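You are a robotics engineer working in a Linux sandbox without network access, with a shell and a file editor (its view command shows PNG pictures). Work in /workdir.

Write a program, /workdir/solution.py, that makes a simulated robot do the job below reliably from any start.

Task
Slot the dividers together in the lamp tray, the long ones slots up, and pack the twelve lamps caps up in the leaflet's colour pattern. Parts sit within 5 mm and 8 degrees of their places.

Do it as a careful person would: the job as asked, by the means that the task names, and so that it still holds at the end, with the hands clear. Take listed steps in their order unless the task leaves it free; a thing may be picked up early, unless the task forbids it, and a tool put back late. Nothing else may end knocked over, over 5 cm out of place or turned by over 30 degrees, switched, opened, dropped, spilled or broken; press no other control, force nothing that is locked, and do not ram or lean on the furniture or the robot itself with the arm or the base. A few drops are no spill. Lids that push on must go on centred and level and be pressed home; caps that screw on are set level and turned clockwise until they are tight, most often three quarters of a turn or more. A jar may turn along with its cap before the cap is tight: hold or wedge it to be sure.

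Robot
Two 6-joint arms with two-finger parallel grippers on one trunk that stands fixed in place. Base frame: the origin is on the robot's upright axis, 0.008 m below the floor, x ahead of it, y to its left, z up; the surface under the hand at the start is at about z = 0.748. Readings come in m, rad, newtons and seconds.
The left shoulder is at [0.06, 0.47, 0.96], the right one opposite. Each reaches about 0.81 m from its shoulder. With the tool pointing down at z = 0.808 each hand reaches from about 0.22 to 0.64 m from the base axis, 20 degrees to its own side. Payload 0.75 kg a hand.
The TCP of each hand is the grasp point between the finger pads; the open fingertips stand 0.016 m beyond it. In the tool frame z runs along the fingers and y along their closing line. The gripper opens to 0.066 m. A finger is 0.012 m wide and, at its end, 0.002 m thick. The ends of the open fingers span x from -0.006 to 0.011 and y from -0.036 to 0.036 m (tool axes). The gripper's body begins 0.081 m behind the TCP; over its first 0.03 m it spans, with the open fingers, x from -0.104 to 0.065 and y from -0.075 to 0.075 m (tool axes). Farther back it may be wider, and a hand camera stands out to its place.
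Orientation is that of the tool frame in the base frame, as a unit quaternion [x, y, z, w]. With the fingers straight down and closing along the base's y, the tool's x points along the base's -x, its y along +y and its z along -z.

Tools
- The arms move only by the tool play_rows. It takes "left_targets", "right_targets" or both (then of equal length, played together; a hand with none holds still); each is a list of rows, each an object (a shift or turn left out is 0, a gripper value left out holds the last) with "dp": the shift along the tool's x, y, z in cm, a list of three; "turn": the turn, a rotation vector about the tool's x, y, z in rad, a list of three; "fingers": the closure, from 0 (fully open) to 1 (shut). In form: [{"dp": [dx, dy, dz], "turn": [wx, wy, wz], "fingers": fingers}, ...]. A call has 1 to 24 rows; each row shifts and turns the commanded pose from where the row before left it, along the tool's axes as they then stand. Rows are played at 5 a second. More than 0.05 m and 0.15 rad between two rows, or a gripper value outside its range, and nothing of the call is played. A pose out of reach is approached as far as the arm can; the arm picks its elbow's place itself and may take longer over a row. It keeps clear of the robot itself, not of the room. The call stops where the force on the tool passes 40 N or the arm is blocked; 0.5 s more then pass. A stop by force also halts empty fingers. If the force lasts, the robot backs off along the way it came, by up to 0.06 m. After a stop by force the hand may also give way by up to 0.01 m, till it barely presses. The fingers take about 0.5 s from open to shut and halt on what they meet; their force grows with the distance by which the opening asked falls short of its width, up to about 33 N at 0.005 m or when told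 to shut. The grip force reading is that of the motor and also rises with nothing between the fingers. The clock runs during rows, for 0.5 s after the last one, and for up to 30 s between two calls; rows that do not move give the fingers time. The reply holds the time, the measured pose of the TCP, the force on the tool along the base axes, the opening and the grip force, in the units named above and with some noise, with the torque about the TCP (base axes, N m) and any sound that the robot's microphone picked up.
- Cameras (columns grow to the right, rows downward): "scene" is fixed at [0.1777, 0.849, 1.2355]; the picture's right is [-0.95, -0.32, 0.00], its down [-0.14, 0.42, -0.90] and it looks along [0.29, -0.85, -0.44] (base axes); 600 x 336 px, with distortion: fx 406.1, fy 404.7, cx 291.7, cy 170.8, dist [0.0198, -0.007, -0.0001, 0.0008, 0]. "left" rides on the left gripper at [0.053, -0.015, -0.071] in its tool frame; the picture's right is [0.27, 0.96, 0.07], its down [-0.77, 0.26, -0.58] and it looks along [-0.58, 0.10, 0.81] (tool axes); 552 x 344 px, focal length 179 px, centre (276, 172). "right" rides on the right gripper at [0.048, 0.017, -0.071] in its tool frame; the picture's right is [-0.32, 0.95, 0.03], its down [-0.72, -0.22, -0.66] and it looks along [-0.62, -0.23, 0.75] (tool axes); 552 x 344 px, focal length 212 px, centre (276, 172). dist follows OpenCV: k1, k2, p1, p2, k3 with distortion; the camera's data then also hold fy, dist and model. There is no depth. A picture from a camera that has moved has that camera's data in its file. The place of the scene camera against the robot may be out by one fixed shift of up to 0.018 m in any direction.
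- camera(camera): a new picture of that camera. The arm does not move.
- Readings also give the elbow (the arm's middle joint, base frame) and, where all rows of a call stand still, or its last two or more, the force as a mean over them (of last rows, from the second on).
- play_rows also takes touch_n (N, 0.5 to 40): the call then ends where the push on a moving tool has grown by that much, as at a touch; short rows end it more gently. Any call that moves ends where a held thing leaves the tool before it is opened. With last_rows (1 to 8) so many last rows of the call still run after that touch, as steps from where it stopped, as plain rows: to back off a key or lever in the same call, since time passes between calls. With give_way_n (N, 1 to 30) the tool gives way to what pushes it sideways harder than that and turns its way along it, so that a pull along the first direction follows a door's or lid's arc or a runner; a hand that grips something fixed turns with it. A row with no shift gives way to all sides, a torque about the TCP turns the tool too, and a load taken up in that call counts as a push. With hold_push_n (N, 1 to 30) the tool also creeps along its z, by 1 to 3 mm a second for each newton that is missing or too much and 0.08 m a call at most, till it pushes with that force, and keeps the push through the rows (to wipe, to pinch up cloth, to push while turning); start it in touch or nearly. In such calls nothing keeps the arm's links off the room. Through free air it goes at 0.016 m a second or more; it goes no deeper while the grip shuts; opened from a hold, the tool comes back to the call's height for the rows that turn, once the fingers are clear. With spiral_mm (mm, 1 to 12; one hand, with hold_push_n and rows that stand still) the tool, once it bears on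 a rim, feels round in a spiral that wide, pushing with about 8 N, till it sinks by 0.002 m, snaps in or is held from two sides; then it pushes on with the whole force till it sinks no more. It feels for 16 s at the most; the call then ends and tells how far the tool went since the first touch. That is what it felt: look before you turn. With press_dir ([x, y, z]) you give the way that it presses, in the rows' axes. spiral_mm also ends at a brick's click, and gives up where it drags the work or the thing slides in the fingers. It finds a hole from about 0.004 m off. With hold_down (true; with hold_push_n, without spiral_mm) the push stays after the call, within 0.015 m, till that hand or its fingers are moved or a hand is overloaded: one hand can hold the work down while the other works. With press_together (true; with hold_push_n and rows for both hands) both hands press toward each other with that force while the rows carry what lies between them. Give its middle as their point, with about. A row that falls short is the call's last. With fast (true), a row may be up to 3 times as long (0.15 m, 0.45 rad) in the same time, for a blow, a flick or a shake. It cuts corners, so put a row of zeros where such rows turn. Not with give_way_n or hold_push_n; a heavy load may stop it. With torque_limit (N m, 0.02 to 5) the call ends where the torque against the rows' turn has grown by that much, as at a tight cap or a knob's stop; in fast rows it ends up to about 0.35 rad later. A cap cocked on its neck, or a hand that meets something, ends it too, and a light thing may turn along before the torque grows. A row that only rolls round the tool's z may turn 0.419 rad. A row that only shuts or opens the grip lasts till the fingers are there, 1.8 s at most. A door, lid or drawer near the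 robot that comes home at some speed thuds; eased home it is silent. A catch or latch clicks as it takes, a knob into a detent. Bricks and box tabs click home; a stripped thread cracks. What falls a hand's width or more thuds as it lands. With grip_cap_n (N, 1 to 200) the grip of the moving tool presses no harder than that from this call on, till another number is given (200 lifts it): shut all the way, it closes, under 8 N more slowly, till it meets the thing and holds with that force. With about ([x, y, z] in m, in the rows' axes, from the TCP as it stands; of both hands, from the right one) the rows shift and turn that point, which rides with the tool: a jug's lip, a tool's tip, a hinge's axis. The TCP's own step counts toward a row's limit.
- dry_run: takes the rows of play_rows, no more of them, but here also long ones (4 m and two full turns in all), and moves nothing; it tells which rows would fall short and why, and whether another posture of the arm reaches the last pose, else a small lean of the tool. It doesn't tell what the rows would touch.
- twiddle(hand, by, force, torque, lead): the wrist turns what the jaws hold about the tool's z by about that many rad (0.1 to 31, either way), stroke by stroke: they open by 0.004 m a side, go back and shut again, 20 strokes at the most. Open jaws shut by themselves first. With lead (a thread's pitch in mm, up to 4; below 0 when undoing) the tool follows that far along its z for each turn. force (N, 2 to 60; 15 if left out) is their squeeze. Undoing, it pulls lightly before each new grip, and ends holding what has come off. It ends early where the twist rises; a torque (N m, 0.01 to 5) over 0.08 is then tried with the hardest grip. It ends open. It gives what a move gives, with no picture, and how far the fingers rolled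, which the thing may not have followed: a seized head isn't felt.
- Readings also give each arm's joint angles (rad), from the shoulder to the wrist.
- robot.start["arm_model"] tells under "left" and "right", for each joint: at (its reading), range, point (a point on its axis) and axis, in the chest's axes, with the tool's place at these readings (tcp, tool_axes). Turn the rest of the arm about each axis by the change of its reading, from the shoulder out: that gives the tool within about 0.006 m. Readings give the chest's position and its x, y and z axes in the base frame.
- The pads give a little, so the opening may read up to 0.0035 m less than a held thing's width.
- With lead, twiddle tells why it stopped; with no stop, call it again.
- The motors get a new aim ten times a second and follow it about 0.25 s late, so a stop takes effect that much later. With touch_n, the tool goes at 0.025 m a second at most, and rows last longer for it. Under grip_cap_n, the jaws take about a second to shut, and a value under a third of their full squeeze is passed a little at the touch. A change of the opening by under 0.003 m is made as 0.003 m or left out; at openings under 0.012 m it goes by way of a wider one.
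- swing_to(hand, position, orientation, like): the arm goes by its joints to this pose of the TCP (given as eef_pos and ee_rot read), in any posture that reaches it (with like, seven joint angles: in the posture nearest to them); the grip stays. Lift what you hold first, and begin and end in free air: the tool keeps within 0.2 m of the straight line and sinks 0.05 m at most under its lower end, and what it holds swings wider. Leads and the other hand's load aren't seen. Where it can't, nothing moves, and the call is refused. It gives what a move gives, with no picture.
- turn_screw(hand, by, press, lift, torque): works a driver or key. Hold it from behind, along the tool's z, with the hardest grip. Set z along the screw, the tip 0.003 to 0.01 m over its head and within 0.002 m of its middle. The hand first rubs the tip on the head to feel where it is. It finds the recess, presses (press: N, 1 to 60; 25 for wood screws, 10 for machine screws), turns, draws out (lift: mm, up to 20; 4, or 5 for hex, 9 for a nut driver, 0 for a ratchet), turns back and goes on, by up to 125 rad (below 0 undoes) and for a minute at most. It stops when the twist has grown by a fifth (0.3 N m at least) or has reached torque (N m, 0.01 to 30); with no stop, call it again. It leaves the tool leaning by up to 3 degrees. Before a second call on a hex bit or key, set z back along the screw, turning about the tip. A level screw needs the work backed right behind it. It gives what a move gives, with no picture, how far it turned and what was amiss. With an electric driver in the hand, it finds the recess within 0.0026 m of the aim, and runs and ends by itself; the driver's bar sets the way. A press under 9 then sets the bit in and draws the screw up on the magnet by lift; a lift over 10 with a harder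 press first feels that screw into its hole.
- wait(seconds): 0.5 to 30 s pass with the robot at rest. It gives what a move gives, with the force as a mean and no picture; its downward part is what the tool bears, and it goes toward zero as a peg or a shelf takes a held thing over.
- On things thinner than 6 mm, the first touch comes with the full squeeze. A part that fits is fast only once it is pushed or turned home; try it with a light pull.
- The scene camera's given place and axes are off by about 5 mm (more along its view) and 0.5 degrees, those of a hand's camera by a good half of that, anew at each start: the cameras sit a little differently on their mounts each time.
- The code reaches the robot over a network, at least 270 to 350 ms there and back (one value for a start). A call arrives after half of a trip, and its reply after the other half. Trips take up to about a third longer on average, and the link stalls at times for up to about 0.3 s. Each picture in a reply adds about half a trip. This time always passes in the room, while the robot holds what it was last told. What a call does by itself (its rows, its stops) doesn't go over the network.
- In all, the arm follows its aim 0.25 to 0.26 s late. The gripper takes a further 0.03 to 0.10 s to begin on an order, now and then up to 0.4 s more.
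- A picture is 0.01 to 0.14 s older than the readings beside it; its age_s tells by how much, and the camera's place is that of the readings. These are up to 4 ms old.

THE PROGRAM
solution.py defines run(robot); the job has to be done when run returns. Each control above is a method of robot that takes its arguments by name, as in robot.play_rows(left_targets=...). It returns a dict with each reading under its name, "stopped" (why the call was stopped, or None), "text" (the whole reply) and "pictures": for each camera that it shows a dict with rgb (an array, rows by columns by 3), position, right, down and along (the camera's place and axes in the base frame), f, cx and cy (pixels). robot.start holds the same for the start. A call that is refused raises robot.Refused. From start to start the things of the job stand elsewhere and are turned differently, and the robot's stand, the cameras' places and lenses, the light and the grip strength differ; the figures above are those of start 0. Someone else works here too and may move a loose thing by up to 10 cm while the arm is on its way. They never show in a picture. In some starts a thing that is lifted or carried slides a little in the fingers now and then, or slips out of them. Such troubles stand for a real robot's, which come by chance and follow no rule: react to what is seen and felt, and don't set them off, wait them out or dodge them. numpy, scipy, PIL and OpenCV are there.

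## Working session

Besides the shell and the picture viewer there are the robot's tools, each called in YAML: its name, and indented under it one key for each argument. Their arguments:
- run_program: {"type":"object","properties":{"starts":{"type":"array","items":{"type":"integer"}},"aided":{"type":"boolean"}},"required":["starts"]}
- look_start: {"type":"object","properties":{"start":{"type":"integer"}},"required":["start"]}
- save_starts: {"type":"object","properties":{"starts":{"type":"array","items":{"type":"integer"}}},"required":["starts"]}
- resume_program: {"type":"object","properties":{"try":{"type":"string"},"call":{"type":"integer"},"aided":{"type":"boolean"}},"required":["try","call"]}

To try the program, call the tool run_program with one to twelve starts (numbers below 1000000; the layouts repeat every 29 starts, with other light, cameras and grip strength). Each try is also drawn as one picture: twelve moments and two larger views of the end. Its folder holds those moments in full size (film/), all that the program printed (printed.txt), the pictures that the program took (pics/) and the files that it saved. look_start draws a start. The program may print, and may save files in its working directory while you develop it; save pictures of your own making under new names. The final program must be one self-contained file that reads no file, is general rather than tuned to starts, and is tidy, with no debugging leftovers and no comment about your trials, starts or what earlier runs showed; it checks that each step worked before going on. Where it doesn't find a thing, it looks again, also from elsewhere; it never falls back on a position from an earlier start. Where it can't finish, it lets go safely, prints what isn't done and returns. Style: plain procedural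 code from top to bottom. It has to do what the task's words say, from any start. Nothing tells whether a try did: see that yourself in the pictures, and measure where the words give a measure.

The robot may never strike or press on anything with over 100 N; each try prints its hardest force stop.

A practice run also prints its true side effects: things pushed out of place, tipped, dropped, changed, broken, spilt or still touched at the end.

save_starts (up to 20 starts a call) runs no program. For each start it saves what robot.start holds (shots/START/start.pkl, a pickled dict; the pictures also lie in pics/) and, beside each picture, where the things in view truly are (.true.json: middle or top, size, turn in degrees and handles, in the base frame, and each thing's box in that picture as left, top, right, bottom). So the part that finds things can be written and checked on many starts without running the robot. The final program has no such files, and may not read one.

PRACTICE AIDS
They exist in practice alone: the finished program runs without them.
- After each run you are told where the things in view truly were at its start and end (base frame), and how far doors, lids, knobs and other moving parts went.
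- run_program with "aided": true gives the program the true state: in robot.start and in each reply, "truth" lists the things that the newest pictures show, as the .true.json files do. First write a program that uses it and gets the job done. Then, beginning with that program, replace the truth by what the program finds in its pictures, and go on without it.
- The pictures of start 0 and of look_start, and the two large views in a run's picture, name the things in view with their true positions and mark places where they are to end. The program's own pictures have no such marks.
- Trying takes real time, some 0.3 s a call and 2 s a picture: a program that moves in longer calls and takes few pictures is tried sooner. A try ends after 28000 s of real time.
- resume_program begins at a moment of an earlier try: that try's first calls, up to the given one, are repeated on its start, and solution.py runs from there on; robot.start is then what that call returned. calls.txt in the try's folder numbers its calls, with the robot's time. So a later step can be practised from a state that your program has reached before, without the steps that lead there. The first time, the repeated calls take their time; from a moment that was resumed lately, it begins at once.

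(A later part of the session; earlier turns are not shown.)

run_program:
  starts: [124,125,126,127,128,129,130,131,132,133,134,135]

```text
start 124: the program ran to its end; ended at 982 s after 533 calls; force stops 0; side effects: none; picture: runs/024_start124/film.png
truly, at the start (base frame, m): lamp tray middle [0.414, 0.033, 0.765], turned -93.0 degrees; long divider middle [0.29, 0.318, 0.773], turned -77.0 degrees; long divider middle [0.328, 0.327, 0.773], turned -77.0 degrees; short divider middle [0.29, -0.288, 0.773], turned 111.0 degrees; short divider middle [0.327, -0.274, 0.773], turned 111.0 degrees; short divider middle [0.364, -0.26, 0.773], turned 111.0 degrees; red lamp middle [0.391, -0.415, 0.791], turned 86.0 degrees; blue lamp middle [0.744, -0.228, 0.791], turned -180.0 degrees; yellow lamp middle [0.602, -0.079, 0.791], turned 177.0 degrees; red lamp middle [0.445, -0.379, 0.791], turned -167.0 degrees; blue lamp middle [0.291, -0.126, 0.791], turned -14.0 degrees; yellow lamp middle [0.411, 0.323, 0.791], turned 91.0 degrees; red lamp middle [0.522, 0.392, 0.791], turned -13.0 degrees; blue lamp middle [0.596, 0.051, 0.791], turned 175.0 degrees; yellow lamp middle [0.281, 0.071, 0.791], turned -142.0 degrees; red lamp middle [0.58, -0.17, 0.791], turned -32.0 degrees
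truly, at the end (base frame, m): lamp tray middle [0.411, 0.032, 0.765], turned -92.0 degrees; long divider middle [0.436, 0.031, 0.772], turned -93.0 degrees; long divider middle [0.387, 0.033, 0.772], turned -92.0 degrees; short divider middle [0.409, -0.016, 0.772], turned 179.0 degrees; short divider middle [0.411, 0.032, 0.772], turned 177.0 degrees; short divider middle [0.413, 0.081, 0.772], turned -2.0 degrees; red lamp middle [0.366, 0.108, 0.795], turned 26.0 degrees; blue lamp middle [0.461, 0.005, 0.795], turned 164.0 degrees; yellow lamp middle [0.459, -0.04, 0.795], turned -170.0 degrees; red lamp middle [0.361, -0.038, 0.795], turned 131.0 degrees; blue lamp middle [0.416, 0.105, 0.795], turned 1.0 degrees; yellow lamp middle [0.412, 0.055, 0.795], turned -31.0 degrees; red lamp middle [0.462, 0.054, 0.795], turned -59.0 degrees; blue lamp middle [0.409, -0.042, 0.795], turned 128.0 degrees; yellow lamp middle [0.462, 0.103, 0.795], turned -129.0 degrees; red lamp middle [0.408, 0.007, 0.795], turned -17.0 degrees
Done: the dividers are slotted together and the lamps stand in the leaflet's pattern.

start 125: the program ran to its end; ended at 1023 s after 519 calls; force stops 0; side effects: none; picture: runs/024_start125/film.png
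truly, at the start (base frame, m): lamp tray middle [0.419, -0.127, 0.773], turned -103.0 degrees; long divider middle [0.394, 0.133, 0.781], turned -102.0 degrees; long divider middle [0.432, 0.124, 0.781], turned -102.0 degrees; short divider middle [0.285, -0.336, 0.781], turned 116.0 degrees; short divider middle [0.32, -0.318, 0.781], turned 116.0 degrees; short divider middle [0.355, -0.3, 0.781], turned 116.0 degrees; red lamp middle [0.44, -0.492, 0.799], turned 53.0 degrees; blue lamp middle [0.628, -0.064, 0.799], turned -87.0 degrees; yellow lamp middle [0.455, -0.321, 0.799], turned -173.0 degrees; red lamp middle [0.269, -0.131, 0.799], turned 73.0 degrees; blue lamp middle [0.399, -0.4, 0.799], turned -30.0 degrees; yellow lamp middle [0.67, 0.207, 0.799], turned 128.0 degrees; red lamp middle [0.316, 0.001, 0.799], turned -92.0 degrees; blue lamp middle [0.462, -0.55, 0.799], turned -122.0 degrees; yellow lamp middle [0.568, -0.423, 0.799], turned 157.0 degrees; red lamp middle [0.557, 0.107, 0.799], turned -79.0 degrees
truly, at the end (base frame, m): lamp tray middle [0.421, -0.125, 0.773], turned -103.0 degrees; long divider middle [0.445, -0.13, 0.78], turned -103.0 degrees; long divider middle [0.397, -0.119, 0.78], turned -103.0 degrees; short divider middle [0.431, -0.077, 0.78], turned -13.0 degrees; short divider middle [0.421, -0.125, 0.78], turned -12.0 degrees; short divider middle [0.41, -0.172, 0.78], turned -12.0 degrees; red lamp middle [0.357, -0.186, 0.803], turned 87.0 degrees; blue lamp middle [0.438, -0.054, 0.803], turned -99.0 degrees; yellow lamp middle [0.368, -0.138, 0.803], turned -63.0 degrees; red lamp middle [0.415, -0.15, 0.803], turned -43.0 degrees; blue lamp middle [0.405, -0.196, 0.803], turned -11.0 degrees; yellow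 lamp middle [0.426, -0.103, 0.803], turned 87.0 degrees; red lamp middle [0.389, -0.042, 0.803], turned -118.0 degrees; blue lamp middle [0.463, -0.158, 0.803], turned -74.0 degrees; yellow lamp middle [0.452, -0.206, 0.803], turned -169.0 degrees; red lamp middle [0.476, -0.112, 0.803], turned -16.0 degrees
Done: the dividers are slotted together and the lamps stand in the leaflet's pattern.

start 126: the program ran to its end; ended at 1111 s after 569 calls; force stops 0; side effects: none; picture: runs/024_start126/film.png
truly, at the start (base frame, m): lamp tray middle [0.401, 0.064, 0.757], turned -106.0 degrees; long divider middle [0.37, 0.437, 0.765], turned -98.0 degrees; long divider middle [0.412, 0.431, 0.765], turned -98.0 degrees; short divider middle [0.268, -0.214, 0.765], turned 49.0 degrees; short divider middle [0.301, -0.242, 0.765], turned 49.0 degrees; short divider middle [0.333, -0.27, 0.765], turned 49.0 degrees; red lamp middle [0.611, 0.301, 0.785], turned -72.0 degrees; yellow lamp middle [0.721, 0.545, 0.785], turned -135.0 degrees; blue lamp middle [0.559, -0.239, 0.785], turned 114.0 degrees; red lamp middle [0.628, 0.196, 0.785], turned -118.0 degrees; yellow lamp middle [0.523, -0.068, 0.785], turned 118.0 degrees; blue lamp middle [0.491, -0.385, 0.785], turned 4.0 degrees; red lamp middle [0.435, 0.236, 0.785], turned 12.0 degrees; yellow lamp middle [0.385, -0.092, 0.785], turned -95.0 degrees; blue lamp middle [0.581, 0.412, 0.785], turned 95.0 degrees; red lamp middle [0.515, 0.435, 0.785], turned 26.0 degrees
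truly, at the end (base frame, m): lamp tray middle [0.401, 0.064, 0.757], turned -106.0 degrees; long divider middle [0.426, 0.057, 0.764], turned 73.0 degrees; long divider middle [0.375, 0.071, 0.764], turned 73.0 degrees; short divider middle [0.386, 0.013, 0.764], turned -16.0 degrees; short divider middle [0.401, 0.064, 0.764], turned -16.0 degrees; short divider middle [0.416, 0.114, 0.764], turned -16.0 degrees; red lamp middle [0.394, 0.038, 0.789], turned -132.0 degrees; yellow lamp middle [0.443, 0.024, 0.789], turned 179.0 degrees; blue lamp middle [0.428, -0.027, 0.789], turned 129.0 degrees; red lamp middle [0.461, 0.075, 0.789], turned -133.0 degrees; yellow lamp middle [0.378, -0.009, 0.789], turned 119.0 degrees; blue lamp middle [0.34, 0.052, 0.789], turned -147.0 degrees; red lamp middle [0.374, 0.155, 0.789], turned -17.0 degrees; yellow lamp middle [0.358, 0.104, 0.789], turned -66.0 degrees; blue lamp middle [0.475, 0.125, 0.789], turned 35.0 degrees; red lamp middle [0.326, 0.004, 0.789], turned -18.0 degrees
Done: the dividers are slotted together and the lamps stand in the leaflet's pattern.

start 127: the program ran to its end; ended at 948 s after 295 calls; force stops 0; side effects: none; picture: runs/024_start127/film.png
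truly, at the start (base frame, m): lamp tray middle [0.428, 0.06, 0.755], turned -84.0 degrees; long divider middle [0.327, 0.398, 0.762], turned -83.0 degrees; long divider middle [0.367, 0.403, 0.762], turned -83.0 degrees; short divider middle [0.36, -0.236, 0.762], turned 102.0 degrees; short divider middle [0.399, -0.228, 0.762], turned -79.0 degrees; short divider middle [0.438, -0.22, 0.762], turned 102.0 degrees; red lamp middle [0.376, -0.402, 0.781], turned 79.0 degrees; blue lamp middle [0.345, -0.117, 0.781], turned 133.0 degrees; yellow lamp middle [0.576, 0.218, 0.781], turned -87.0 degrees; red lamp middle [0.507, 0.54, 0.781], turned 23.0 degrees; blue lamp middle [0.277, 0.169, 0.781], turned 98.0 degrees; yellow lamp middle [0.487, 0.276, 0.781], turned 16.0 degrees; red lamp middle [0.577, 0.05, 0.781], turned -33.0 degrees; blue lamp middle [0.603, 0.131, 0.781], turned -100.0 degrees; yellow lamp middle [0.282, 0.036, 0.781], turned 157.0 degrees; red lamp middle [0.613, -0.352, 0.781], turned 175.0 degrees
truly, at the end (base frame, m): lamp tray middle [0.428, 0.06, 0.755], turned -84.0 degrees; long divider middle [0.327, 0.398, 0.762], turned -83.0 degrees; short divider middle [0.36, -0.236, 0.762], turned 102.0 degrees; short divider middle [0.399, -0.228, 0.762], turned -79.0 degrees; short divider middle [0.438, -0.22, 0.762], turned 102.0 degrees; red lamp middle [0.376, -0.402, 0.781], turned 79.0 degrees; blue lamp middle [0.345, -0.117, 0.781], turned 133.0 degrees; yellow lamp middle [0.576, 0.218, 0.781], turned -87.0 degrees; blue lamp middle [0.277, 0.169, 0.781], turned 98.0 degrees; yellow lamp middle [0.487, 0.276, 0.781], turned 16.0 degrees; red lamp middle [0.577, 0.05, 0.781], turned -33.0 degrees; blue lamp middle [0.603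, 0.131, 0.781], turned -100.0 degrees; yellow lamp middle [0.282, 0.036, 0.781], turned 157.0 degrees; red lamp middle [0.613, -0.352, 0.781], turned 175.0 degrees; blue lamp middle [0.643, -0.194, 0.781], turned -92.0 degrees; long divider holder middle [0.347, 0.4, 0.743], turned -83.0 degrees
Setback: not found: short
Setback: not found: short
Setback: not found: short
Not done: the tray, its parts or the pattern weren't found.

start 128: the program ran to its end; ended at 1032 s after 540 calls; force stops 3, the hardest at 40 N; side effects: none; picture: runs/024_start128/film.png
truly, at the start (base frame, m): lamp tray middle [0.509, -0.029, 0.755], turned -68.0 degrees; long divider middle [0.29, 0.253, 0.762], turned -74.0 degrees; long divider middle [0.327, 0.264, 0.762], turned -74.0 degrees; short divider middle [0.297, -0.361, 0.762], turned 97.0 degrees; short divider middle [0.335, -0.356, 0.762], turned 97.0 degrees; short divider middle [0.374, -0.351, 0.762], turned 97.0 degrees; red lamp middle [0.53, -0.262, 0.78], turned -49.0 degrees; blue lamp middle [0.382, 0.326, 0.78], turned 166.0 degrees; yellow lamp middle [0.583, 0.151, 0.78], turned -77.0 degrees; red lamp middle [0.44, 0.189, 0.78], turned 112.0 degrees; blue lamp middle [0.651, 0.309, 0.78], turned 14.0 degrees; yellow lamp middle [0.345, -0.107, 0.78], turned 84.0 degrees; red lamp middle [0.448, -0.414, 0.78], turned 166.0 degrees; blue lamp middle [0.59, 0.246, 0.78], turned -161.0 degrees; yellow lamp middle [0.51, -0.189, 0.78], turned -179.0 degrees; red lamp middle [0.507, -0.354, 0.78], turned 63.0 degrees
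truly, at the end (base frame, m): lamp tray middle [0.514, -0.032, 0.755], turned -69.0 degrees; long divider middle [0.536, -0.024, 0.761], turned -69.0 degrees; long divider middle [0.491, -0.041, 0.761], turned -69.0 degrees; short divider middle [0.514, -0.032, 0.761], turned -159.0 degrees; short divider middle [0.497, 0.013, 0.761], turned -159.0 degrees; short divider middle [0.531, -0.077, 0.761], turned -159.0 degrees; red lamp middle [0.551, 0.01, 0.784], turned 33.0 degrees; blue lamp middle [0.458, -0.028, 0.784], turned 38.0 degrees; yellow lamp middle [0.504, -0.011, 0.784], turned -85.0 degrees; red lamp middle [0.521, -0.056, 0.784], turned -31.0 degrees; blue lamp middle [0.569, -0.038, 0.784], turned 6.0 degrees; yellow lamp middle [0.477, -0.072, 0.784], turned 106.0 degrees; red lamp middle [0.494, -0.117, 0.784], turned 54.0 degrees; blue lamp middle [0.489, 0.033, 0.784], turned -168.0 degrees; yellow lamp middle [0.585, -0.083, 0.784], turned 109.0 degrees; red lamp middle [0.444, 0.02, 0.784], turned -50.0 degrees
Setback: the long divider didn't go into its place
Setback: the right arm stopped: stopped in row 4 (right hand): the force on the tool passed its limit at 40 N (the readings are from after the stop); the commanded pose is now the measured one
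Setback: the right arm stopped: stopped in row 4 (right hand): the force on the tool passed its limit at 40 N (the readings are from after the stop); the commanded pose is now the measured one
Setback: the right arm stopped: stopped in row 4 (right hand): the force on the tool passed its limit at 40 N (the readings are from after the stop); the commanded pose is now the measured one
Done: the dividers are slotted together and the lamps stand in the leaflet's pattern.

start 129: the program ran to its end; ended at 988 s after 538 calls; force stops 0; side effects: none; picture: runs/024_start129/film.png
truly, at the start (base frame, m): lamp tray middle [0.458, -0.106, 0.768], turned -89.0 degrees; long divider middle [0.326, 0.225, 0.777], turned -105.0 degrees; long divider middle [0.368, 0.214, 0.777], turned -105.0 degrees; short divider middle [0.205, -0.4, 0.772], turned 73.0 degrees; short divider middle [0.265, -0.422, 0.777], turned 74.0 degrees; short divider middle [0.307, -0.434, 0.777], turned 74.0 degrees; blue lamp middle [0.422, -0.407, 0.797], turned 135.0 degrees; yellow lamp middle [0.679, 0.246, 0.797], turned 167.0 degrees; red lamp middle [0.53, 0.295, 0.797], turned -117.0 degrees; blue lamp middle [0.284, -0.167, 0.797], turned 53.0 degrees; yellow lamp middle [0.642, -0.365, 0.797], turned -118.0 degrees; red lamp middle [0.331, 0.025, 0.797], turned -148.0 degrees; blue lamp middle [0.353, -0.275, 0.797], turned 140.0 degrees; yellow lamp middle [0.508, -0.323, 0.797], turned 77.0 degrees; red lamp middle [0.39, -0.469, 0.797], turned -5.0 degrees; blue lamp middle [0.434, 0.211, 0.797], turned -163.0 degrees
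truly, at the end (base frame, m): lamp tray middle [0.46, -0.105, 0.768], turned -89.0 degrees; long divider middle [0.487, -0.105, 0.776], turned -89.0 degrees; long divider middle [0.432, -0.106, 0.776], turned 91.0 degrees; short divider middle [0.459, -0.051, 0.776], turned -179.0 degrees; short divider middle [0.46, -0.106, 0.776], turned 2.0 degrees; short divider middle [0.461, -0.16, 0.776], turned 1.0 degrees; blue lamp middle [0.461, -0.133, 0.802], turned 169.0 degrees; yellow lamp middle [0.46, -0.024, 0.802], turned 141.0 degrees; red lamp middle [0.405, -0.136, 0.802], turned 156.0 degrees; blue lamp middle [0.402, -0.025, 0.802], turned 40.0 degrees; yellow lamp middle [0.516, -0.132, 0.802], turned -85.0 degrees; red lamp middle [0.458, -0.078, 0.802], turned 125.0 degrees; blue lamp middle [0.406, -0.188, 0.802], turned 160.0 degrees; yellow lamp middle [0.461, -0.188, 0.802], turned 111.0 degrees; red lamp middle [0.516, -0.187, 0.802], turned 44.0 degrees; blue lamp middle [0.515, -0.078, 0.802], turned 110.0 degrees
Setback: the long divider isn't where it was
Setback: the long divider isn't where it was
Done: the dividers are slotted together and the lamps stand in the leaflet's pattern.

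start 130: the program ran to its end; ended at 946 s after 523 calls; force stops 0; side effects: none; picture: runs/024_start130/film.png
truly, at the start (base frame, m): lamp tray middle [0.416, 0.105, 0.77], turned 74.0 degrees; long divider middle [0.277, 0.407, 0.777], turned -94.0 degrees; long divider middle [0.317, 0.404, 0.777], turned -94.0 degrees; short divider middle [0.416, -0.181, 0.777], turned 116.0 degrees; short divider middle [0.452, -0.164, 0.777], turned 116.0 degrees; short divider middle [0.488, -0.146, 0.777], turned 116.0 degrees; red lamp middle [0.575, -0.091, 0.796], turned -70.0 degrees; yellow lamp middle [0.437, 0.563, 0.796], turned 121.0 degrees; blue lamp middle [0.574, 0.388, 0.796], turned -145.0 degrees; red lamp middle [0.617, 0.214, 0.796], turned 33.0 degrees; yellow lamp middle [0.466, 0.635, 0.796], turned -9.0 degrees; blue lamp middle [0.655, 0.149, 0.796], turned 33.0 degrees; red lamp middle [0.433, 0.471, 0.796], turned -110.0 degrees; yellow lamp middle [0.685, -0.118, 0.796], turned 95.0 degrees; blue lamp middle [0.613, 0.049, 0.796], turned 65.0 degrees; red lamp middle [0.638, -0.064, 0.796], turned -12.0 degrees
truly, at the end (base frame, m): lamp tray middle [0.414, 0.104, 0.77], turned 74.0 degrees; long divider middle [0.438, 0.097, 0.776], turned -106.0 degrees; long divider middle [0.39, 0.111, 0.776], turned -106.0 degrees; short divider middle [0.4, 0.056, 0.776], turned 164.0 degrees; short divider middle [0.414, 0.104, 0.776], turned 165.0 degrees; short divider middle [0.427, 0.152, 0.776], turned 164.0 degrees; red lamp middle [0.407, 0.081, 0.8], turned -54.0 degrees; yellow lamp middle [0.372, 0.142, 0.8], turned 136.0 degrees; blue lamp middle [0.421, 0.128, 0.8], turned -25.0 degrees; red lamp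 middle [0.346, 0.047, 0.8], turned 7.0 degrees; yellow lamp middle [0.433, 0.175, 0.8], turned -8.0 degrees; blue lamp middle [0.484, 0.162, 0.8], turned -12.0 degrees; red lamp middle [0.386, 0.19, 0.8], turned 12.0 degrees; yellow lamp middle [0.454, 0.069, 0.8], turned 139.0 degrees; blue lamp middle [0.44, 0.019, 0.8], turned 80.0 degrees; red lamp middle [0.468, 0.114, 0.8], turned 39.0 degrees
Done: the dividers are slotted together and the lamps stand in the leaflet's pattern.

start 131: the program ran to its end; ended at 1127 s after 617 calls; force stops 0; side effects: none; picture: runs/024_start131/film.png
truly, at the start (base frame, m): lamp tray middle [0.52, -0.096, 0.774], turned -115.0 degrees; long divider middle [0.389, 0.173, 0.782], turned -109.0 degrees; long divider middle [0.43, 0.159, 0.782], turned -109.0 degrees; short divider middle [0.357, -0.346, 0.782], turned 71.0 degrees; short divider middle [0.398, -0.36, 0.782], turned 71.0 degrees; short divider middle [0.439, -0.374, 0.782], turned 71.0 degrees; red lamp middle [0.527, -0.274, 0.802], turned -172.0 degrees; yellow lamp middle [0.514, -0.472, 0.802], turned 54.0 degrees; blue lamp middle [0.315, -0.527, 0.802], turned -155.0 degrees; red lamp middle [0.751, 0.269, 0.802], turned 180.0 degrees; yellow lamp middle [0.656, -0.097, 0.802], turned 167.0 degrees; blue lamp middle [0.333, -0.144, 0.802], turned -9.0 degrees; red lamp middle [0.516, 0.299, 0.802], turned -25.0 degrees; yellow lamp middle [0.635, -0.235, 0.802], turned -47.0 degrees; blue lamp middle [0.716, 0.101, 0.802], turned -150.0 degrees; red lamp middle [0.628, 0.2, 0.802], turned -166.0 degrees
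truly, at the end (base frame, m): lamp tray middle [0.523, -0.093, 0.774], turned -116.0 degrees; long divider middle [0.547, -0.104, 0.781], turned -116.0 degrees; long divider middle [0.498, -0.081, 0.781], turned -116.0 degrees; short divider middle [0.546, -0.044, 0.781], turned -26.0 degrees; short divider middle [0.523, -0.093, 0.781], turned 154.0 degrees; short divider middle [0.499, -0.142, 0.781], turned -26.0 degrees; red lamp middle [0.585, -0.09, 0.806], turned -27.0 degrees; yellow lamp middle [0.487, -0.167, 0.806], turned 75.0 degrees; blue lamp middle [0.462, -0.093, 0.806], turned 135.0 degrees; red lamp middle [0.508, 0.004, 0.806], turned 95.0 degrees; yellow lamp middle [0.559, -0.019, 0.806], turned -158.0 degrees; blue lamp middle [0.537, -0.188, 0.806], turned 178.0 degrees; red lamp middle [0.51, -0.118, 0.806], turned -109.0 degrees; yellow lamp middle [0.486, -0.045, 0.806], turned -26.0 degrees; blue lamp middle [0.608, -0.043, 0.806], turned -174.0 degrees; red lamp middle [0.44, -0.142, 0.806], turned 139.0 degrees
Setback: the right arm stopped: stopped in row 5 (right hand): the held thing left the tool; the commanded pose is now the measured one
Done: the dividers are slotted together and the lamps stand in the leaflet's pattern.

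start 132: the program ran to its end; ended at 992 s after 545 calls; force stops 0; side effects: none; picture: runs/024_start132/film.png
truly, at the start (base frame, m): lamp tray middle [0.465, 0.021, 0.771], turned -94.0 degrees; long divider middle [0.293, 0.277, 0.779], turned -62.0 degrees; long divider middle [0.335, 0.29, 0.779], turned -62.0 degrees; short divider middle [0.304, -0.25, 0.779], turned 102.0 degrees; short divider middle [0.346, -0.241, 0.779], turned 102.0 degrees; short divider middle [0.387, -0.232, 0.779], turned 102.0 degrees; red lamp middle [0.708, -0.38, 0.799], turned 47.0 degrees; yellow lamp middle [0.467, -0.27, 0.799], turned -67.0 degrees; blue lamp middle [0.551, 0.336, 0.799], turned 58.0 degrees; red lamp middle [0.448, 0.367, 0.799], turned -119.0 degrees; yellow lamp middle [0.333, -0.02, 0.799], turned -48.0 degrees; blue lamp middle [0.525, -0.365, 0.799], turned -65.0 degrees; red lamp middle [0.559, 0.415, 0.799], turned 152.0 degrees; yellow lamp middle [0.472, -0.209, 0.799], turned -81.0 degrees; blue lamp middle [0.272, 0.09, 0.799], turned -45.0 degrees; red lamp middle [0.594, -0.201, 0.799], turned -90.0 degrees
truly, at the end (base frame, m): lamp tray middle [0.464, 0.019, 0.771], turned -94.0 degrees; long divider middle [0.49, 0.016, 0.778], turned -94.0 degrees; long divider middle [0.438, 0.02, 0.778], turned 85.0 degrees; short divider middle [0.464, 0.018, 0.778], turned 176.0 degrees; short divider middle [0.46, -0.034, 0.778], turned -5.0 degrees; short divider middle [0.469, 0.071, 0.778], turned -5.0 degrees; red lamp middle [0.519, 0.043, 0.803], turned 119.0 degrees; yellow lamp middle [0.413, 0.049, 0.803], turned -10.0 degrees; blue lamp middle [0.511, -0.064, 0.803], turned 144.0 degrees; red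 lamp middle [0.417, 0.102, 0.803], turned -151.0 degrees; yellow lamp middle [0.456, -0.06, 0.803], turned -64.0 degrees; blue lamp middle [0.466, 0.045, 0.803], turned 112.0 degrees; red lamp middle [0.405, -0.056, 0.803], turned 89.0 degrees; yellow lamp middle [0.47, 0.098, 0.803], turned -9.0 degrees; blue lamp middle [0.409, -0.004, 0.803], turned -34.0 degrees; red lamp middle [0.461, -0.007, 0.803], turned -78.0 degrees
Done: the dividers are slotted together and the lamps stand in the leaflet's pattern.

start 133: the program ran to its end; ended at 986 s after 510 calls; force stops 0; side effects: none; picture: runs/024_start133/film.png
truly, at the start (base frame, m): lamp tray middle [0.42, 0.083, 0.771], turned 99.0 degrees; long divider middle [0.268, 0.312, 0.779], turned -91.0 degrees; long divider middle [0.307, 0.312, 0.779], turned -91.0 degrees; short divider middle [0.303, -0.138, 0.779], turned 75.0 degrees; short divider middle [0.341, -0.148, 0.779], turned 75.0 degrees; short divider middle [0.379, -0.158, 0.779], turned 75.0 degrees; red lamp middle [0.488, -0.39, 0.797], turned 168.0 degrees; yellow lamp middle [0.474, -0.304, 0.797], turned 51.0 degrees; blue lamp middle [0.349, 0.443, 0.797], turned 42.0 degrees; red lamp middle [0.416, 0.451, 0.797], turned 153.0 degrees; yellow lamp middle [0.277, 0.162, 0.797], turned -86.0 degrees; blue lamp middle [0.48, 0.375, 0.797], turned -124.0 degrees; red lamp middle [0.554, 0.24, 0.797], turned 118.0 degrees; yellow lamp middle [0.486, -0.136, 0.797], turned -16.0 degrees; blue lamp middle [0.592, -0.022, 0.797], turned 69.0 degrees; red lamp middle [0.411, 0.372, 0.797], turned 56.0 degrees
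truly, at the end (base frame, m): lamp tray middle [0.418, 0.085, 0.771], turned 99.0 degrees; long divider middle [0.442, 0.089, 0.778], turned -81.0 degrees; long divider middle [0.394, 0.081, 0.778], turned -81.0 degrees; short divider middle [0.425, 0.037, 0.778], turned -170.0 degrees; short divider middle [0.418, 0.085, 0.778], turned -171.0 degrees; short divider middle [0.41, 0.133, 0.778], turned 9.0 degrees; red lamp middle [0.423, 0.061, 0.801], turned -152.0 degrees; yellow lamp middle [0.366, 0.102, 0.801], turned 108.0 degrees; blue lamp middle [0.456, 0.164, 0.801], turned 7.0 degrees; red lamp middle [0.359, 0.149, 0.801], turned 116.0 degrees; yellow lamp middle [0.407, 0.156, 0.801], turned -60.0 degrees; blue lamp middle [0.415, 0.109, 0.801], turned -140.0 degrees; red lamp middle [0.383, 0.004, 0.801], turned 114.0 degrees; yellow lamp middle [0.431, 0.013, 0.801], turned 10.0 degrees; blue lamp middle [0.479, 0.023, 0.801], turned 63.0 degrees; red lamp middle [0.463, 0.115, 0.801], turned 22.0 degrees
Done: the dividers are slotted together and the lamps stand in the leaflet's pattern.

start 134: the program ran to its end; ended at 1192 s after 638 calls; force stops 0; side effects: none; picture: runs/024_start134/film.png
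truly, at the start (base frame, m): lamp tray middle [0.468, -0.045, 0.771], turned -2.0 degrees; long divider middle [0.294, 0.33, 0.779], turned -95.0 degrees; long divider middle [0.336, 0.326, 0.779], turned -95.0 degrees; short divider middle [0.338, -0.215, 0.779], turned 85.0 degrees; short divider middle [0.38, -0.218, 0.779], turned 85.0 degrees; short divider middle [0.422, -0.222, 0.779], turned 85.0 degrees; red lamp middle [0.513, 0.177, 0.798], turned 119.0 degrees; blue lamp middle [0.478, -0.276, 0.798], turned 131.0 degrees; yellow lamp middle [0.463, -0.497, 0.798], turned -147.0 degrees; red lamp middle [0.676, -0.319, 0.798], turned -7.0 degrees; blue lamp middle [0.476, 0.229, 0.798], turned 168.0 degrees; yellow lamp middle [0.433, 0.319, 0.798], turned 75.0 degrees; red lamp middle [0.566, 0.288, 0.798], turned 118.0 degrees; blue lamp middle [0.39, 0.102, 0.798], turned -149.0 degrees; yellow lamp middle [0.65, -0.425, 0.798], turned 24.0 degrees; red lamp middle [0.546, -0.18, 0.798], turned 22.0 degrees
truly, at the end (base frame, m): lamp tray middle [0.467, -0.046, 0.771], turned -1.0 degrees; long divider middle [0.468, -0.02, 0.778], turned 179.0 degrees; long divider middle [0.467, -0.072, 0.778], turned -1.0 degrees; short divider middle [0.52, -0.047, 0.778], turned -92.0 degrees; short divider middle [0.468, -0.046, 0.778], turned 88.0 degrees; short divider middle [0.415, -0.045, 0.778], turned 89.0 degrees; red lamp middle [0.494, -0.046, 0.802], turned 74.0 degrees; blue lamp middle [0.39, -0.043, 0.802], turned 152.0 degrees; yellow lamp middle [0.492, -0.1, 0.802], turned -102.0 degrees; red lamp middle [0.545, -0.098, 0.802], turned 9.0 degrees; blue lamp middle [0.496, 0.007, 0.802], turned 154.0 degrees; yellow lamp middle [0.392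, 0.007, 0.802], turned 53.0 degrees; red lamp middle [0.444, 0.007, 0.802], turned 93.0 degrees; blue lamp middle [0.545, -0.048, 0.802], turned -163.0 degrees; yellow lamp middle [0.546, 0.005, 0.802], turned 38.0 degrees; red lamp middle [0.388, -0.096, 0.802], turned -176.0 degrees
Setback: the long divider isn't where it was
Setback: the long divider isn't where it was
Setback: the long divider isn't where it was
Setback: the long divider isn't where it was
Setback: the right arm stopped: stopped in row 5 (right hand): the held thing left the tool; the commanded pose is now the measured one
Done: the dividers are slotted together and the lamps stand in the leaflet's pattern.

start 135: the program ran to its end; ended at 1068 s after 557 calls; force stops 0; side effects: none; picture: runs/024_start135/film.png
truly, at the start (base frame, m): lamp tray middle [0.518, 0.019, 0.762], turned -92.0 degrees; long divider middle [0.391, 0.31, 0.77], turned -92.0 degrees; long divider middle [0.434, 0.309, 0.77], turned -92.0 degrees; short divider middle [0.34, -0.297, 0.77], turned 71.0 degrees; short divider middle [0.381, -0.311, 0.77], turned 71.0 degrees; short divider middle [0.421, -0.325, 0.77], turned 71.0 degrees; blue lamp middle [0.574, -0.213, 0.79], turned 50.0 degrees; red lamp middle [0.455, -0.212, 0.79], turned -160.0 degrees; yellow lamp middle [0.655, 0.159, 0.79], turned 110.0 degrees; blue lamp middle [0.382, -0.169, 0.79], turned -117.0 degrees; red lamp middle [0.5, 0.342, 0.79], turned 175.0 degrees; yellow lamp middle [0.643, 0.353, 0.79], turned -164.0 degrees; blue lamp middle [0.496, 0.26, 0.79], turned 143.0 degrees; red lamp middle [0.706, -0.328, 0.79], turned 30.0 degrees; yellow lamp middle [0.523, -0.256, 0.79], turned -81.0 degrees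; blue lamp middle [0.502, 0.41, 0.79], turned 174.0 degrees
truly, at the end (base frame, m): lamp tray middle [0.515, 0.019, 0.762], turned -92.0 degrees; long divider middle [0.542, 0.018, 0.769], turned -92.0 degrees; long divider middle [0.488, 0.02, 0.769], turned 88.0 degrees; short divider middle [0.515, 0.019, 0.769], turned -3.0 degrees; short divider middle [0.513, -0.034, 0.769], turned 178.0 degrees; short divider middle [0.517, 0.072, 0.769], turned 178.0 degrees; blue lamp middle [0.57, 0.046, 0.794], turned 109.0 degrees; red lamp middle [0.463, 0.048, 0.794], turned 123.0 degrees; yellow lamp middle [0.565, -0.064, 0.794], turned 83.0 degrees; blue lamp middle [0.466, 0.102, 0.794], turned -143.0 degrees; red lamp middle [0.518, 0.098, 0.794], turned 158.0 degrees; yellow lamp middle [0.572, 0.097, 0.794], turned 165.0 degrees; blue lamp middle [0.515, -0.009, 0.794], turned 21.0 degrees; red lamp middle [0.568, -0.009, 0.794], turned 89.0 degrees; yellow lamp middle [0.514, 0.046, 0.794], turned -127.0 degrees; blue lamp middle [0.458, -0.057, 0.794], turned -21.0 degrees
Done: the dividers are slotted together and the lamps stand in the leaflet's pattern.
```

```bash
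cd /workdir; cp -r dev/src dev/src_024; ls runs/024_start127 runs/024_start127/pics | head -40; ls runs/024_start127/pics | wc -l; wc -l dev/src/*
```

```text
runs/024_start127:
calls.txt
film
film.png
pics
printed.txt
solution.py

runs/024_start127/pics:
000_left.json
000_left.png
000_right.json
000_right.png
000_scene.json
000_scene.png
006_left.json
006_left.png
009_left.json
009_left.png
012_left.json
012_left.png
015_left.json
015_left.png
018_left.json
018_left.png
021_left.json
021_left.png
025_right.json
025_right.png
028_right.json
028_right.png
031_right.json
031_right.png
034_right.json
034_right.png
037_right.json
037_right.png
040_right.json
040_right.png
043_right.json
258
   179 dev/src/10_head.py
   151 dev/src/20_models.py
   125 dev/src/30_filter.py
   400 dev/src/40_track.py
   122 dev/src/50_room.py
   178 dev/src/55_motion.py
   150 dev/src/60_find.py
    60 dev/src/65_leaflet.py
   376 dev/src/70_plan.py
    97 dev/src/80_look.py
   190 dev/src/85_steps.py
    99 dev/src/90_main.py
  2127 total
```

View /workdir/runs/024_start127/film.png

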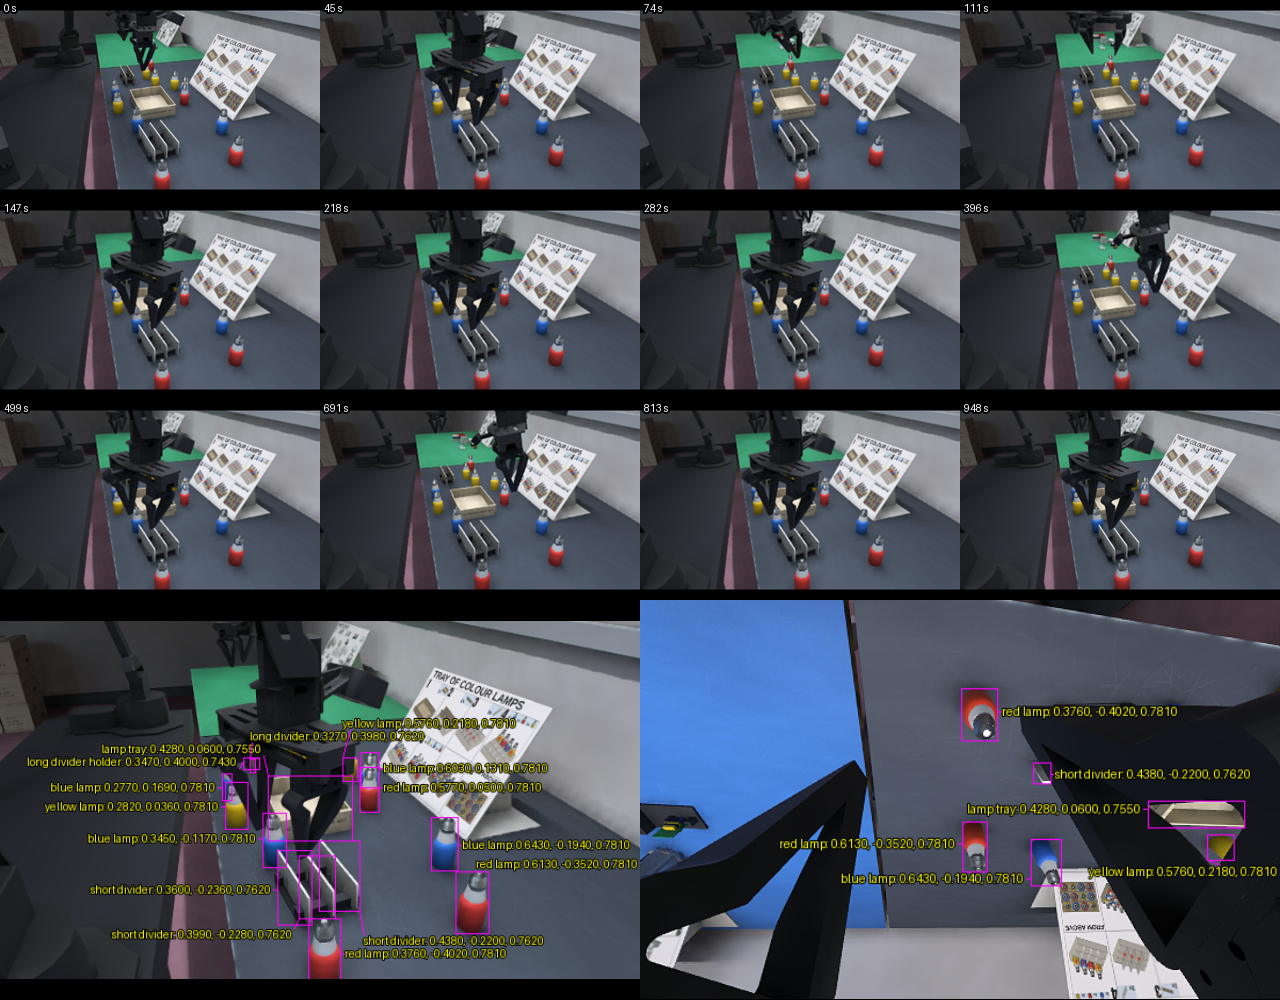

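```bash
cd /workdir/dev; cat src/10_head.py src/20_models.py
```

```text
"""Slot the dividers together in the lamp tray and pack the lamps in the leaflet's pattern.

The hand cameras fit edge models of the tray, dividers, lamps and fingers. One Kalman filter holds
the poses of all things, their common scale, the table's height and the errors of both arms.
Grips are chosen by reach and clearance, and every step is checked in a new picture.
"""
from itertools import chain, islice, product
from types import SimpleNamespace

import cv2
import numpy as np
from scipy import ndimage
from scipy.spatial.transform import Rotation

MM = 0.001
X, Y, Z = np.eye(3)
HANDS = ("left", "right")
OTHER = {"left": "right", "right": "left"}
SIDE = {"left": 1, "right": -1}
COLOURS = ("red", "yellow", "blue")
KINDS = ("tray",) + 2 * ("long",) + 3 * ("short",) + 12 * ("lamp",)

# The robot.
UPPER_ARM = np.array([0.05955, 0.0, 0.3])
FOREARM = 0.3
WRIST_TO_TCP = 0.1998
JOINT_SIGNS = {"left": np.array([-1, 1, 1, -1, 1, -1]), "right": np.ones(6)}
STRETCH = 0.6  # the farthest that the wrist is taken from the shoulder
JOINT_LOW = np.array([-1.9, -1.2, 0.4, -2.2, 0.2, -2.9])
JOINT_HIGH = np.array([1.9, 1.195, 2.8, 2.2, 2.1, 2.9])
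LEAD = 0.001 * np.array([[-3, -90, -14, -3, -7, -3], [3, -5, 4, 3, 5, 3]])  # friction lag, backward and forward
FULL_OPENING = 0.066
FINGER_SECTIONS = MM * np.array([  # z, least x, greatest x, thickness
    [17, -2, 8.5, 2], [-32, -20, 18, 23], [-44, -25, 27, 25], [-55, -28, 29, 26], [-63, -25, 23, 26],
    [-80, -25, 23, 26]])
HAND_BOXES = MM * np.array([  # rail, camera, bracket, motors
    [[-38, -77, -105], [20, 77, -81]], [[42, -30, -111], [68, 30, -64]], [[-114, -28, -138], [-38, 28, -95]],
    [[-35, -38, -225], [30, 38, -105]]])
TRUNK = np.array([[[-0.2, -0.7, 0], [0.176, 0.7, 0.85]]] + [  # where the robot lets no hand go
    [[-0.2, y - 0.11, 0], [x, y + 0.11, z]] for y in (-0.47, 0.47) for x, z in ((0.2, 0.85), (0.16, 0.95))])
PAD = MM * np.array([3, 0, 8])  # the middle of the pads in the tool frame
TIP = MM * np.array([-2, 0, 17])  # the corner of the fingertips that is lowest when the tool leans outward

# The parts at scale 1. Their origin is the middle of the underside, x runs along their length.
TRAY = MM * np.array([110.5, 80.55, 49.7])  # half length, half width, height
TRAY_INSIDE = MM * np.array([102.85, 76.7, 3.8])  # half length, half width, floor
PITCH = 52.2 * MM
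CELLS = np.array([[column - 1.5, 1 - row] for row in range(3) for column in range(4)])  # in pitches
HALF_LENGTH = {"long": 105.8 * MM, "short": 75.7 * MM}
DIVIDER_HEIGHT = 55.8 * MM
HALF_CARD = 2.0 * MM
HALF_SLOT = 2.67 * MM
LAMP_BODY = MM * np.array([[16, 0], [20.4, 1.8], [21.8, 5.1], [22, 28], [21.8, 48.6], [20.9, 53.4], [19.6, 56.2],
                           [16.3, 58.1]])  # radius, height
LAMP_NECK = MM * np.array([[16.7, 58.1], [13.3, 78]])
LAMP_CAP = MM * np.array([[13, 78], [13, 95.5], [6, 104], [2.6, 104.8]])
LAMP_RADIUS = 22 * MM
LAMP_HEIGHT = 105 * MM
RACK = MM * np.array([  # the plate and the two combs under a divider
    [[-62, -21, -5], [62, 21, 0]], [[-60, -21, 0], [-36, 21, 19]], [[36, -21, 0], [60, 21, 19]]])

# The filter's state: scale, table height, then per arm its blocks, then six values per thing.
SCALE, TABLE = 0, 1
ROUGH_TABLE = 0.742  # where the cameras begin to measure the table's height
BLOCKS = {hand: {name: slice(first + a, first + b) for name, a, b in (
    ("base", 0, 6), ("joints", 6, 12), ("mount", 12, 18), ("shake", 18, 24), ("bloom", 24, 26))}
    for hand, first in zip(HANDS, (2, 28))}
ARM_DOUBT = np.r_[[0.008] * 3, [0.008] * 3, [0.015] * 3, [0.05] * 3, [0.004] * 3, [0.006] * 3,
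                  [0.0003] * 3, [0.0012] * 3, 0.15, 0.15]


# ---------------------------------------------------------------- poses and the arms' kinematics

def rigid(shift=(0, 0, 0), turn=(0, 0, 0)):
    pose = np.eye(4)
    pose[:3, :3] = cv2.Rodrigues(np.array(turn, float))[0]
    pose[:3, 3] = shift
    return pose


def inverse(pose):
    back = np.eye(4)
    back[:3, :3] = pose[:3, :3].T
    back[:3, 3] = -pose[:3, 3] @ pose[:3, :3]
    return back


def apply(pose, points):
    return points @ pose[:3, :3].T + pose[:3, 3]


def nudged(pose, step):
    return pose @ rigid(step[:3], step[3:])


def shifted(pose, shift):
    moved = pose.copy()
    moved[:3, 3] += shift
    return moved


def step_between(start, end):
    """The shift and turn that lead from one pose to another, along the axes of the first."""
    change = inverse(start) @ end
    return np.r_[change[:3, 3], Rotation.from_matrix(change[:3, :3]).as_rotvec()]


def norm(vectors):
    return np.sqrt(np.square(vectors).sum(-1))


def unit(vectors):
    return vectors / (norm(vectors)[..., None] + 1e-12)


def adjoint(pose):
    """Maps a small step along a pose's own axes to the same motion about the world's origin."""
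    axes = pose[:3, :3]
    return np.block([[axes, np.cross(pose[:3, 3], axes.T).T], [np.zeros((3, 3)), axes]])


def arm_frames(joints):
    """The frames of the six joints and of the tool, seen from the shoulder."""
    frames, frame = [], np.eye(4)
    for link, axis, angle in zip((0 * Z, 0 * Z, UPPER_ARM, FOREARM * Z, 0 * Z, 0 * Z), (Z, Y, Y, Z, Y, Z), joints):
        frame = frame @ rigid(link, axis * angle)
        frames.append(frame)
    return frames + [frame @ rigid(WRIST_TO_TCP * Z)]


def arm_joints(tool):
    """The joint angles, elbow up, for a tool pose seen from the shoulder. Too far gives a stretched arm."""
    wrist = tool[:3, 3] - WRIST_TO_TCP * tool[:3, 2]
    upper, crank = norm(UPPER_ARM), np.arctan2(UPPER_ARM[0], UPPER_ARM[2])
    bend = np.arccos(np.clip((wrist @ wrist - upper ** 2 - FOREARM ** 2) / (2 * upper * FOREARM), -1, 1))
    waist = np.arctan2(wrist[1], wrist[0])
    lean = np.arctan2(norm(wrist[:2]), wrist[2]) - np.arctan2(FOREARM * np.sin(bend), upper + FOREARM * np.cos(bend))
    rest = (rigid(turn=waist * Z) @ rigid(turn=(lean + bend) * Y))[:3, :3].T @ tool[:3, :3]
    return np.array([waist, lean - crank, bend + crank, np.arctan2(rest[1, 2], rest[0, 2]),
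                     np.arccos(np.clip(rest[2, 2], -1, 1)), np.arctan2(rest[2, 1], -rest[2, 0])])


def shoulder_pose(job, hand):
    return nudged(rigid(job.shoulder[hand]), job.state[BLOCKS[hand]["base"]])


def read_pose(job, hand):
    return rigid(job.reading[hand + "_eef_pos"], Rotation.from_quat(job.reading[hand + "_ee_rot"]).as_rotvec())


def read_joints(job, hand):
    return np.delete(job.reading[hand + "_joint angles"], 2) * JOINT_SIGNS[hand]


def true_frames(job, hand, joints):
    """Where the joints and the tool truly are when the motors read these angles."""
    shoulder = shoulder_pose(job, hand)
    return [shoulder @ frame for frame in arm_frames(joints + job.state[BLOCKS[hand]["joints"]])]


def tool_pose(job, hand):
    """Where the tool truly is now."""
    joints = read_joints(job, hand)
    rounding = inverse(shifted(arm_frames(joints)[-1], job.shoulder[hand])) @ job.read[hand]
    return nudged(true_frames(job, hand, joints)[-1] @ rounding, job.state[BLOCKS[hand]["shake"]])


def motor_joints(job, hand, tool):
    """The motor angles that truly bring the tool to this pose."""
    tool = nudged(tool, -job.state[BLOCKS[hand]["shake"]])
    return arm_joints(inverse(shoulder_pose(job, hand)) @ tool) - job.state[BLOCKS[hand]["joints"]]


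def joint_margin(joints):
    return min((joints - JOINT_LOW).min(), (JOINT_HIGH - joints).min())


def reaches(job, hand, tool):
    return joint_margin(motor_joints(job, hand, tool)) >= 0.012
# ---------------------------------------------------------------- shapes of the things

BRIGHT, EITHER = 0, -1  # Kinds of edge. Kinds 1 to 3 are the rims of the three colours.


def crease(start, end, first, second, hollow=False, lit=False):
    """Points along a straight edge between two faces with these normals. Lit: the first is the brighter one."""
    start, end = np.array(start, float), np.array(end, float)
    count = max(2, int(norm(end - start) / (1.5 * MM)))
    points = start + np.arange(1, count)[:, None] / count * (end - start)
    return np.c_[points, np.tile(np.r_[(end - start) / count, first, second, hollow, lit], (count - 1, 1))]


def tray_creases():
    length, width, height = TRAY
    inner_x, inner_y, floor = TRAY_INSIDE
    mouths = [-inner_y] + [side * PITCH / 2 + rim * 5.5 * MM for side in (-1, 1) for rim in (-1, 1)] + [inner_y]
    edges = []
    for a in (-1, 1):
        edges += [crease([-length, a * width, height], [length, a * width, height], Z, a * Y),
                  crease([a * length, -width, height], [a * length, width, height], Z, a * X)]
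        for level, hollow in ((height, False), (floor, True)):
            edges.append(crease([-inner_x, a * inner_y, level], [inner_x, a * inner_y, level], Z, -a * Y, hollow))
            edges += [crease([a * inner_x, low, level], [a * inner_x, high, level], Z, -a * X, hollow)
                      for low, high in zip(mouths[::2], mouths[1::2])]
        for side, rim in product((-1, 1), (-1, 1)):
            y = side * PITCH / 2 + rim * HALF_SLOT
            edges.append(crease([a * inner_x, y, 8 * MM], [a * inner_x, y, 42 * MM], -a * X, -rim * Y, lit=True))
    return np.vstack(edges)


def divider_outline(kind):
    """The divider's outline as (x, z) corners, anticlockwise."""
    half, height = HALF_LENGTH[kind], DIVIDER_HEIGHT
    notch = np.array([[-6 * MM, 0], [-HALF_SLOT, 5 * MM], [-HALF_SLOT, height / 2]])
    notch = np.vstack([notch, notch[::-1] * [-1, 1]])
    below = [notch + [x * PITCH, 0] for x in (-0.5, 0.5)] if kind == "short" else []
    above = [[x * PITCH, height] - notch for x in (1, 0, -1)] if kind == "long" else []
    end = np.array([[half - 3 * MM, 0], [half, 6 * MM], [half, height]])
    return np.vstack(below + [end] + above + [end[::-1] * [-1, 1]])


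def divider_creases(kind):
    """The outline on both faces, and the ends of the top edges. These fix the length, so they count severalfold."""
    corners = np.insert(divider_outline(kind), 1, 0, axis=1)
    sides = list(zip(corners, np.roll(corners, -1, axis=0)))
    edges = [crease(start + a * HALF_CARD * Y, end + a * HALF_CARD * Y, unit(np.cross(Y, end - start)), a * Y)
             for a in (-1, 1) for start, end in sides]
    edges += [crease(tip - HALF_CARD * Y, tip + HALF_CARD * Y, Z, outward).repeat(4, axis=0)
              for start, end in sides if start[2] == end[2] == DIVIDER_HEIGHT
              for tip, outward in ((start, X), (end, -X))]
    return np.vstack(edges)


def rings(profile, count=60):
    """The points of a body of revolution, ring by ring."""
    angles = np.arange(count) * 2 * np.pi / count
    return np.vstack([np.c_[r * np.cos(angles), r * np.sin(angles), np.full(count, z)] for r, z in profile])


def solid_boxes(kind):
    """The tray's walls or a divider as boxes: least and greatest corner."""
    if kind != "tray":
        return np.array([[[-HALF_LENGTH[kind], -HALF_CARD, 0], [HALF_LENGTH[kind], HALF_CARD, DIVIDER_HEIGHT]]])
    (x, y, z), (inner_x, inner_y, _) = TRAY, TRAY_INSIDE
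    return np.array([[[-x, inner_y, 0], [x, y, z]], [[-x, -y, 0], [x, -inner_y, z]],
                     [[inner_x, -y, 0], [x, y, z]], [[-x, -y, 0], [-inner_x, y, z]]])


CREASES = {"tray": tray_creases(), "long": divider_creases("long"), "short": divider_creases("short")}
BOXES = {kind: solid_boxes(kind) for kind in CREASES}
LAMP_RINGS = [rings(profile) for profile in (LAMP_BODY, LAMP_NECK, LAMP_CAP)]


def card_edges(kind, eye, up):
    """The edges of a cardboard part that show from this eye: point, tangent, bright side, kind.

    The light comes from above, so of two faces the one that looks more upward is the brighter.
    """
    table = CREASES[kind]
    points, first, second = table[:, :3], table[:, 6:9], table[:, 9:12]
    hollow, lit = table[:, 12] > 0, table[:, 13] > 0
    view = unit(eye - points)
    facing = np.c_[(first * view).sum(1), (second * view).sum(1)]
    light = np.where(facing > 0.05, np.c_[first @ up + lit, second @ up], -9.0)
    both = facing.min(1) > 0.05
    clear = light.max(1) - np.where(both, light.min(1), 0) > 0.6
    toward = np.where((light.argmax(1) == 0)[:, None], second, first) * np.where(hollow, 1, -1)[:, None]
    shown = np.where(hollow, both, np.where(lit, facing[:, 0], facing.max(1)) > 0.1) & (clear | ~both)
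    return np.c_[table[:, :6], toward, np.where(clear, BRIGHT, EITHER)][shown]


def lamp_edges(colour, eye):
    """The outlines of a lamp's body, neck and cap and the rings between them, as seen from this eye."""
    ahead = unit(LAMP_HEIGHT / 2 * Z - eye)
    across = np.linalg.svd(ahead[None])[2][1:]
    kind = 1 + COLOURS.index(colour)
    edges = []
    for points, part_kind in zip(LAMP_RINGS, (kind, EITHER, EITHER)):
        rays = points - eye
        flat = rays @ across.T / np.maximum(rays @ ahead, MM)[:, None]
        hull = points[cv2.convexHull(np.float32(flat * 1000), returnPoints=False)[:, 0]]
        hull = np.vstack([hull, hull[:1]])
        walked = np.r_[0, np.cumsum(norm(np.diff(hull, axis=0)))]
        line = np.column_stack([np.interp(np.linspace(0, walked[-1], 141), walked, column) for column in hull.T])
        middle = (line[1:] + line[:-1]) / 2
        outline = np.c_[middle, np.diff(line, axis=0), points.mean(0) - middle, np.full(140, part_kind)]
        joined = np.abs(middle[:, 2:] - LAMP_NECK[:, 1]).min(1) < 0.5 * MM
        edges.append(outline[~joined])
    for ring, ring_kind in zip(np.split(LAMP_RINGS[1], 2), (kind, EITHER)):
        outward = unit(ring * [1, 1, 0])
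        rim = np.c_[ring, np.roll(ring, -1, axis=0) - ring, 0.15 * outward - Z, np.full(len(ring), ring_kind)]
        edges.append(rim[(unit(eye - ring) * (outward + 0.1 * Z)).sum(1) > 0.1])
    return np.vstack(edges)


def finger_edges(opening, eye):
    """The straight stretches of the fingers' outline, in the tool frame."""
    edges = []
    for side in (-1, 1):
        stretches = [([8.3, 2.3, 15], [15.75, 18.6, -22], [0.3, 1, 0.5])]
        if opening > 0.02 and eye[1] * side < opening / 2 - 0.008:
            stretches += [([-2.6, 0.4, 15], [-22.2, 5.75, -40], [-0.3, -1, 0]),
                          ([-0.5, 0.2, 16.8], [7.5, 0.5, 17.5], [0, 0, 1])]
        for start, end, outward in stretches:
            start, end = (MM * np.array([start, end]) + opening / 2 * Y) * [1, side, 1]
            edges.append(crease(start, end, np.multiply(outward, [1, side, 1]), 0 * Z)[:, :10])
    return np.vstack(edges)


def behind_boxes(boxes, eye, points, margin):
    """Which points these boxes, grown by a margin, hide from the eye."""
    rays = points - eye + 1e-9
    a, b = (boxes[:, :1] - margin - eye) / rays, (boxes[:, 1:] + margin - eye) / rays
    enter, leave = np.minimum(a, b).max(2), np.maximum(a, b).min(2)
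    return ((enter < leave) & (enter < 1) & (leave > 0)).any(0)


def hidden_by(kind, eye, points, own):
    """Which points a thing hides from the eye, all in the thing's frame at scale 1. Own: they lie on it."""
    if kind in BOXES:
        return behind_boxes(BOXES[kind], eye, points, -0.3 * MM if own else 1.2 * MM)
    rays = points - eye + 1e-9
    hidden = np.zeros(len(points), bool)
    for radius, low, high in MM * np.array([[23, 0, 56], [16, 58.5, 77], [14.2, 78.5, 102]]):
        a, b = (low - eye[2]) / rays[:, 2], (high - eye[2]) / rays[:, 2]
        enter, leave = np.clip(np.minimum(a, b), 0, 1), np.clip(np.maximum(a, b), 0, 1)
        closest = np.clip(-(rays[:, :2] @ eye[:2]) / np.square(rays[:, :2]).sum(1), enter, leave)
        itself = own & (points[:, 2] > low - 0.6 * MM) & (points[:, 2] < high + 3.1 * MM)
        hidden |= (enter < leave) & (norm(eye[:2] + closest[:, None] * rays[:, :2]) < radius) & ~itself
    return hidden
```

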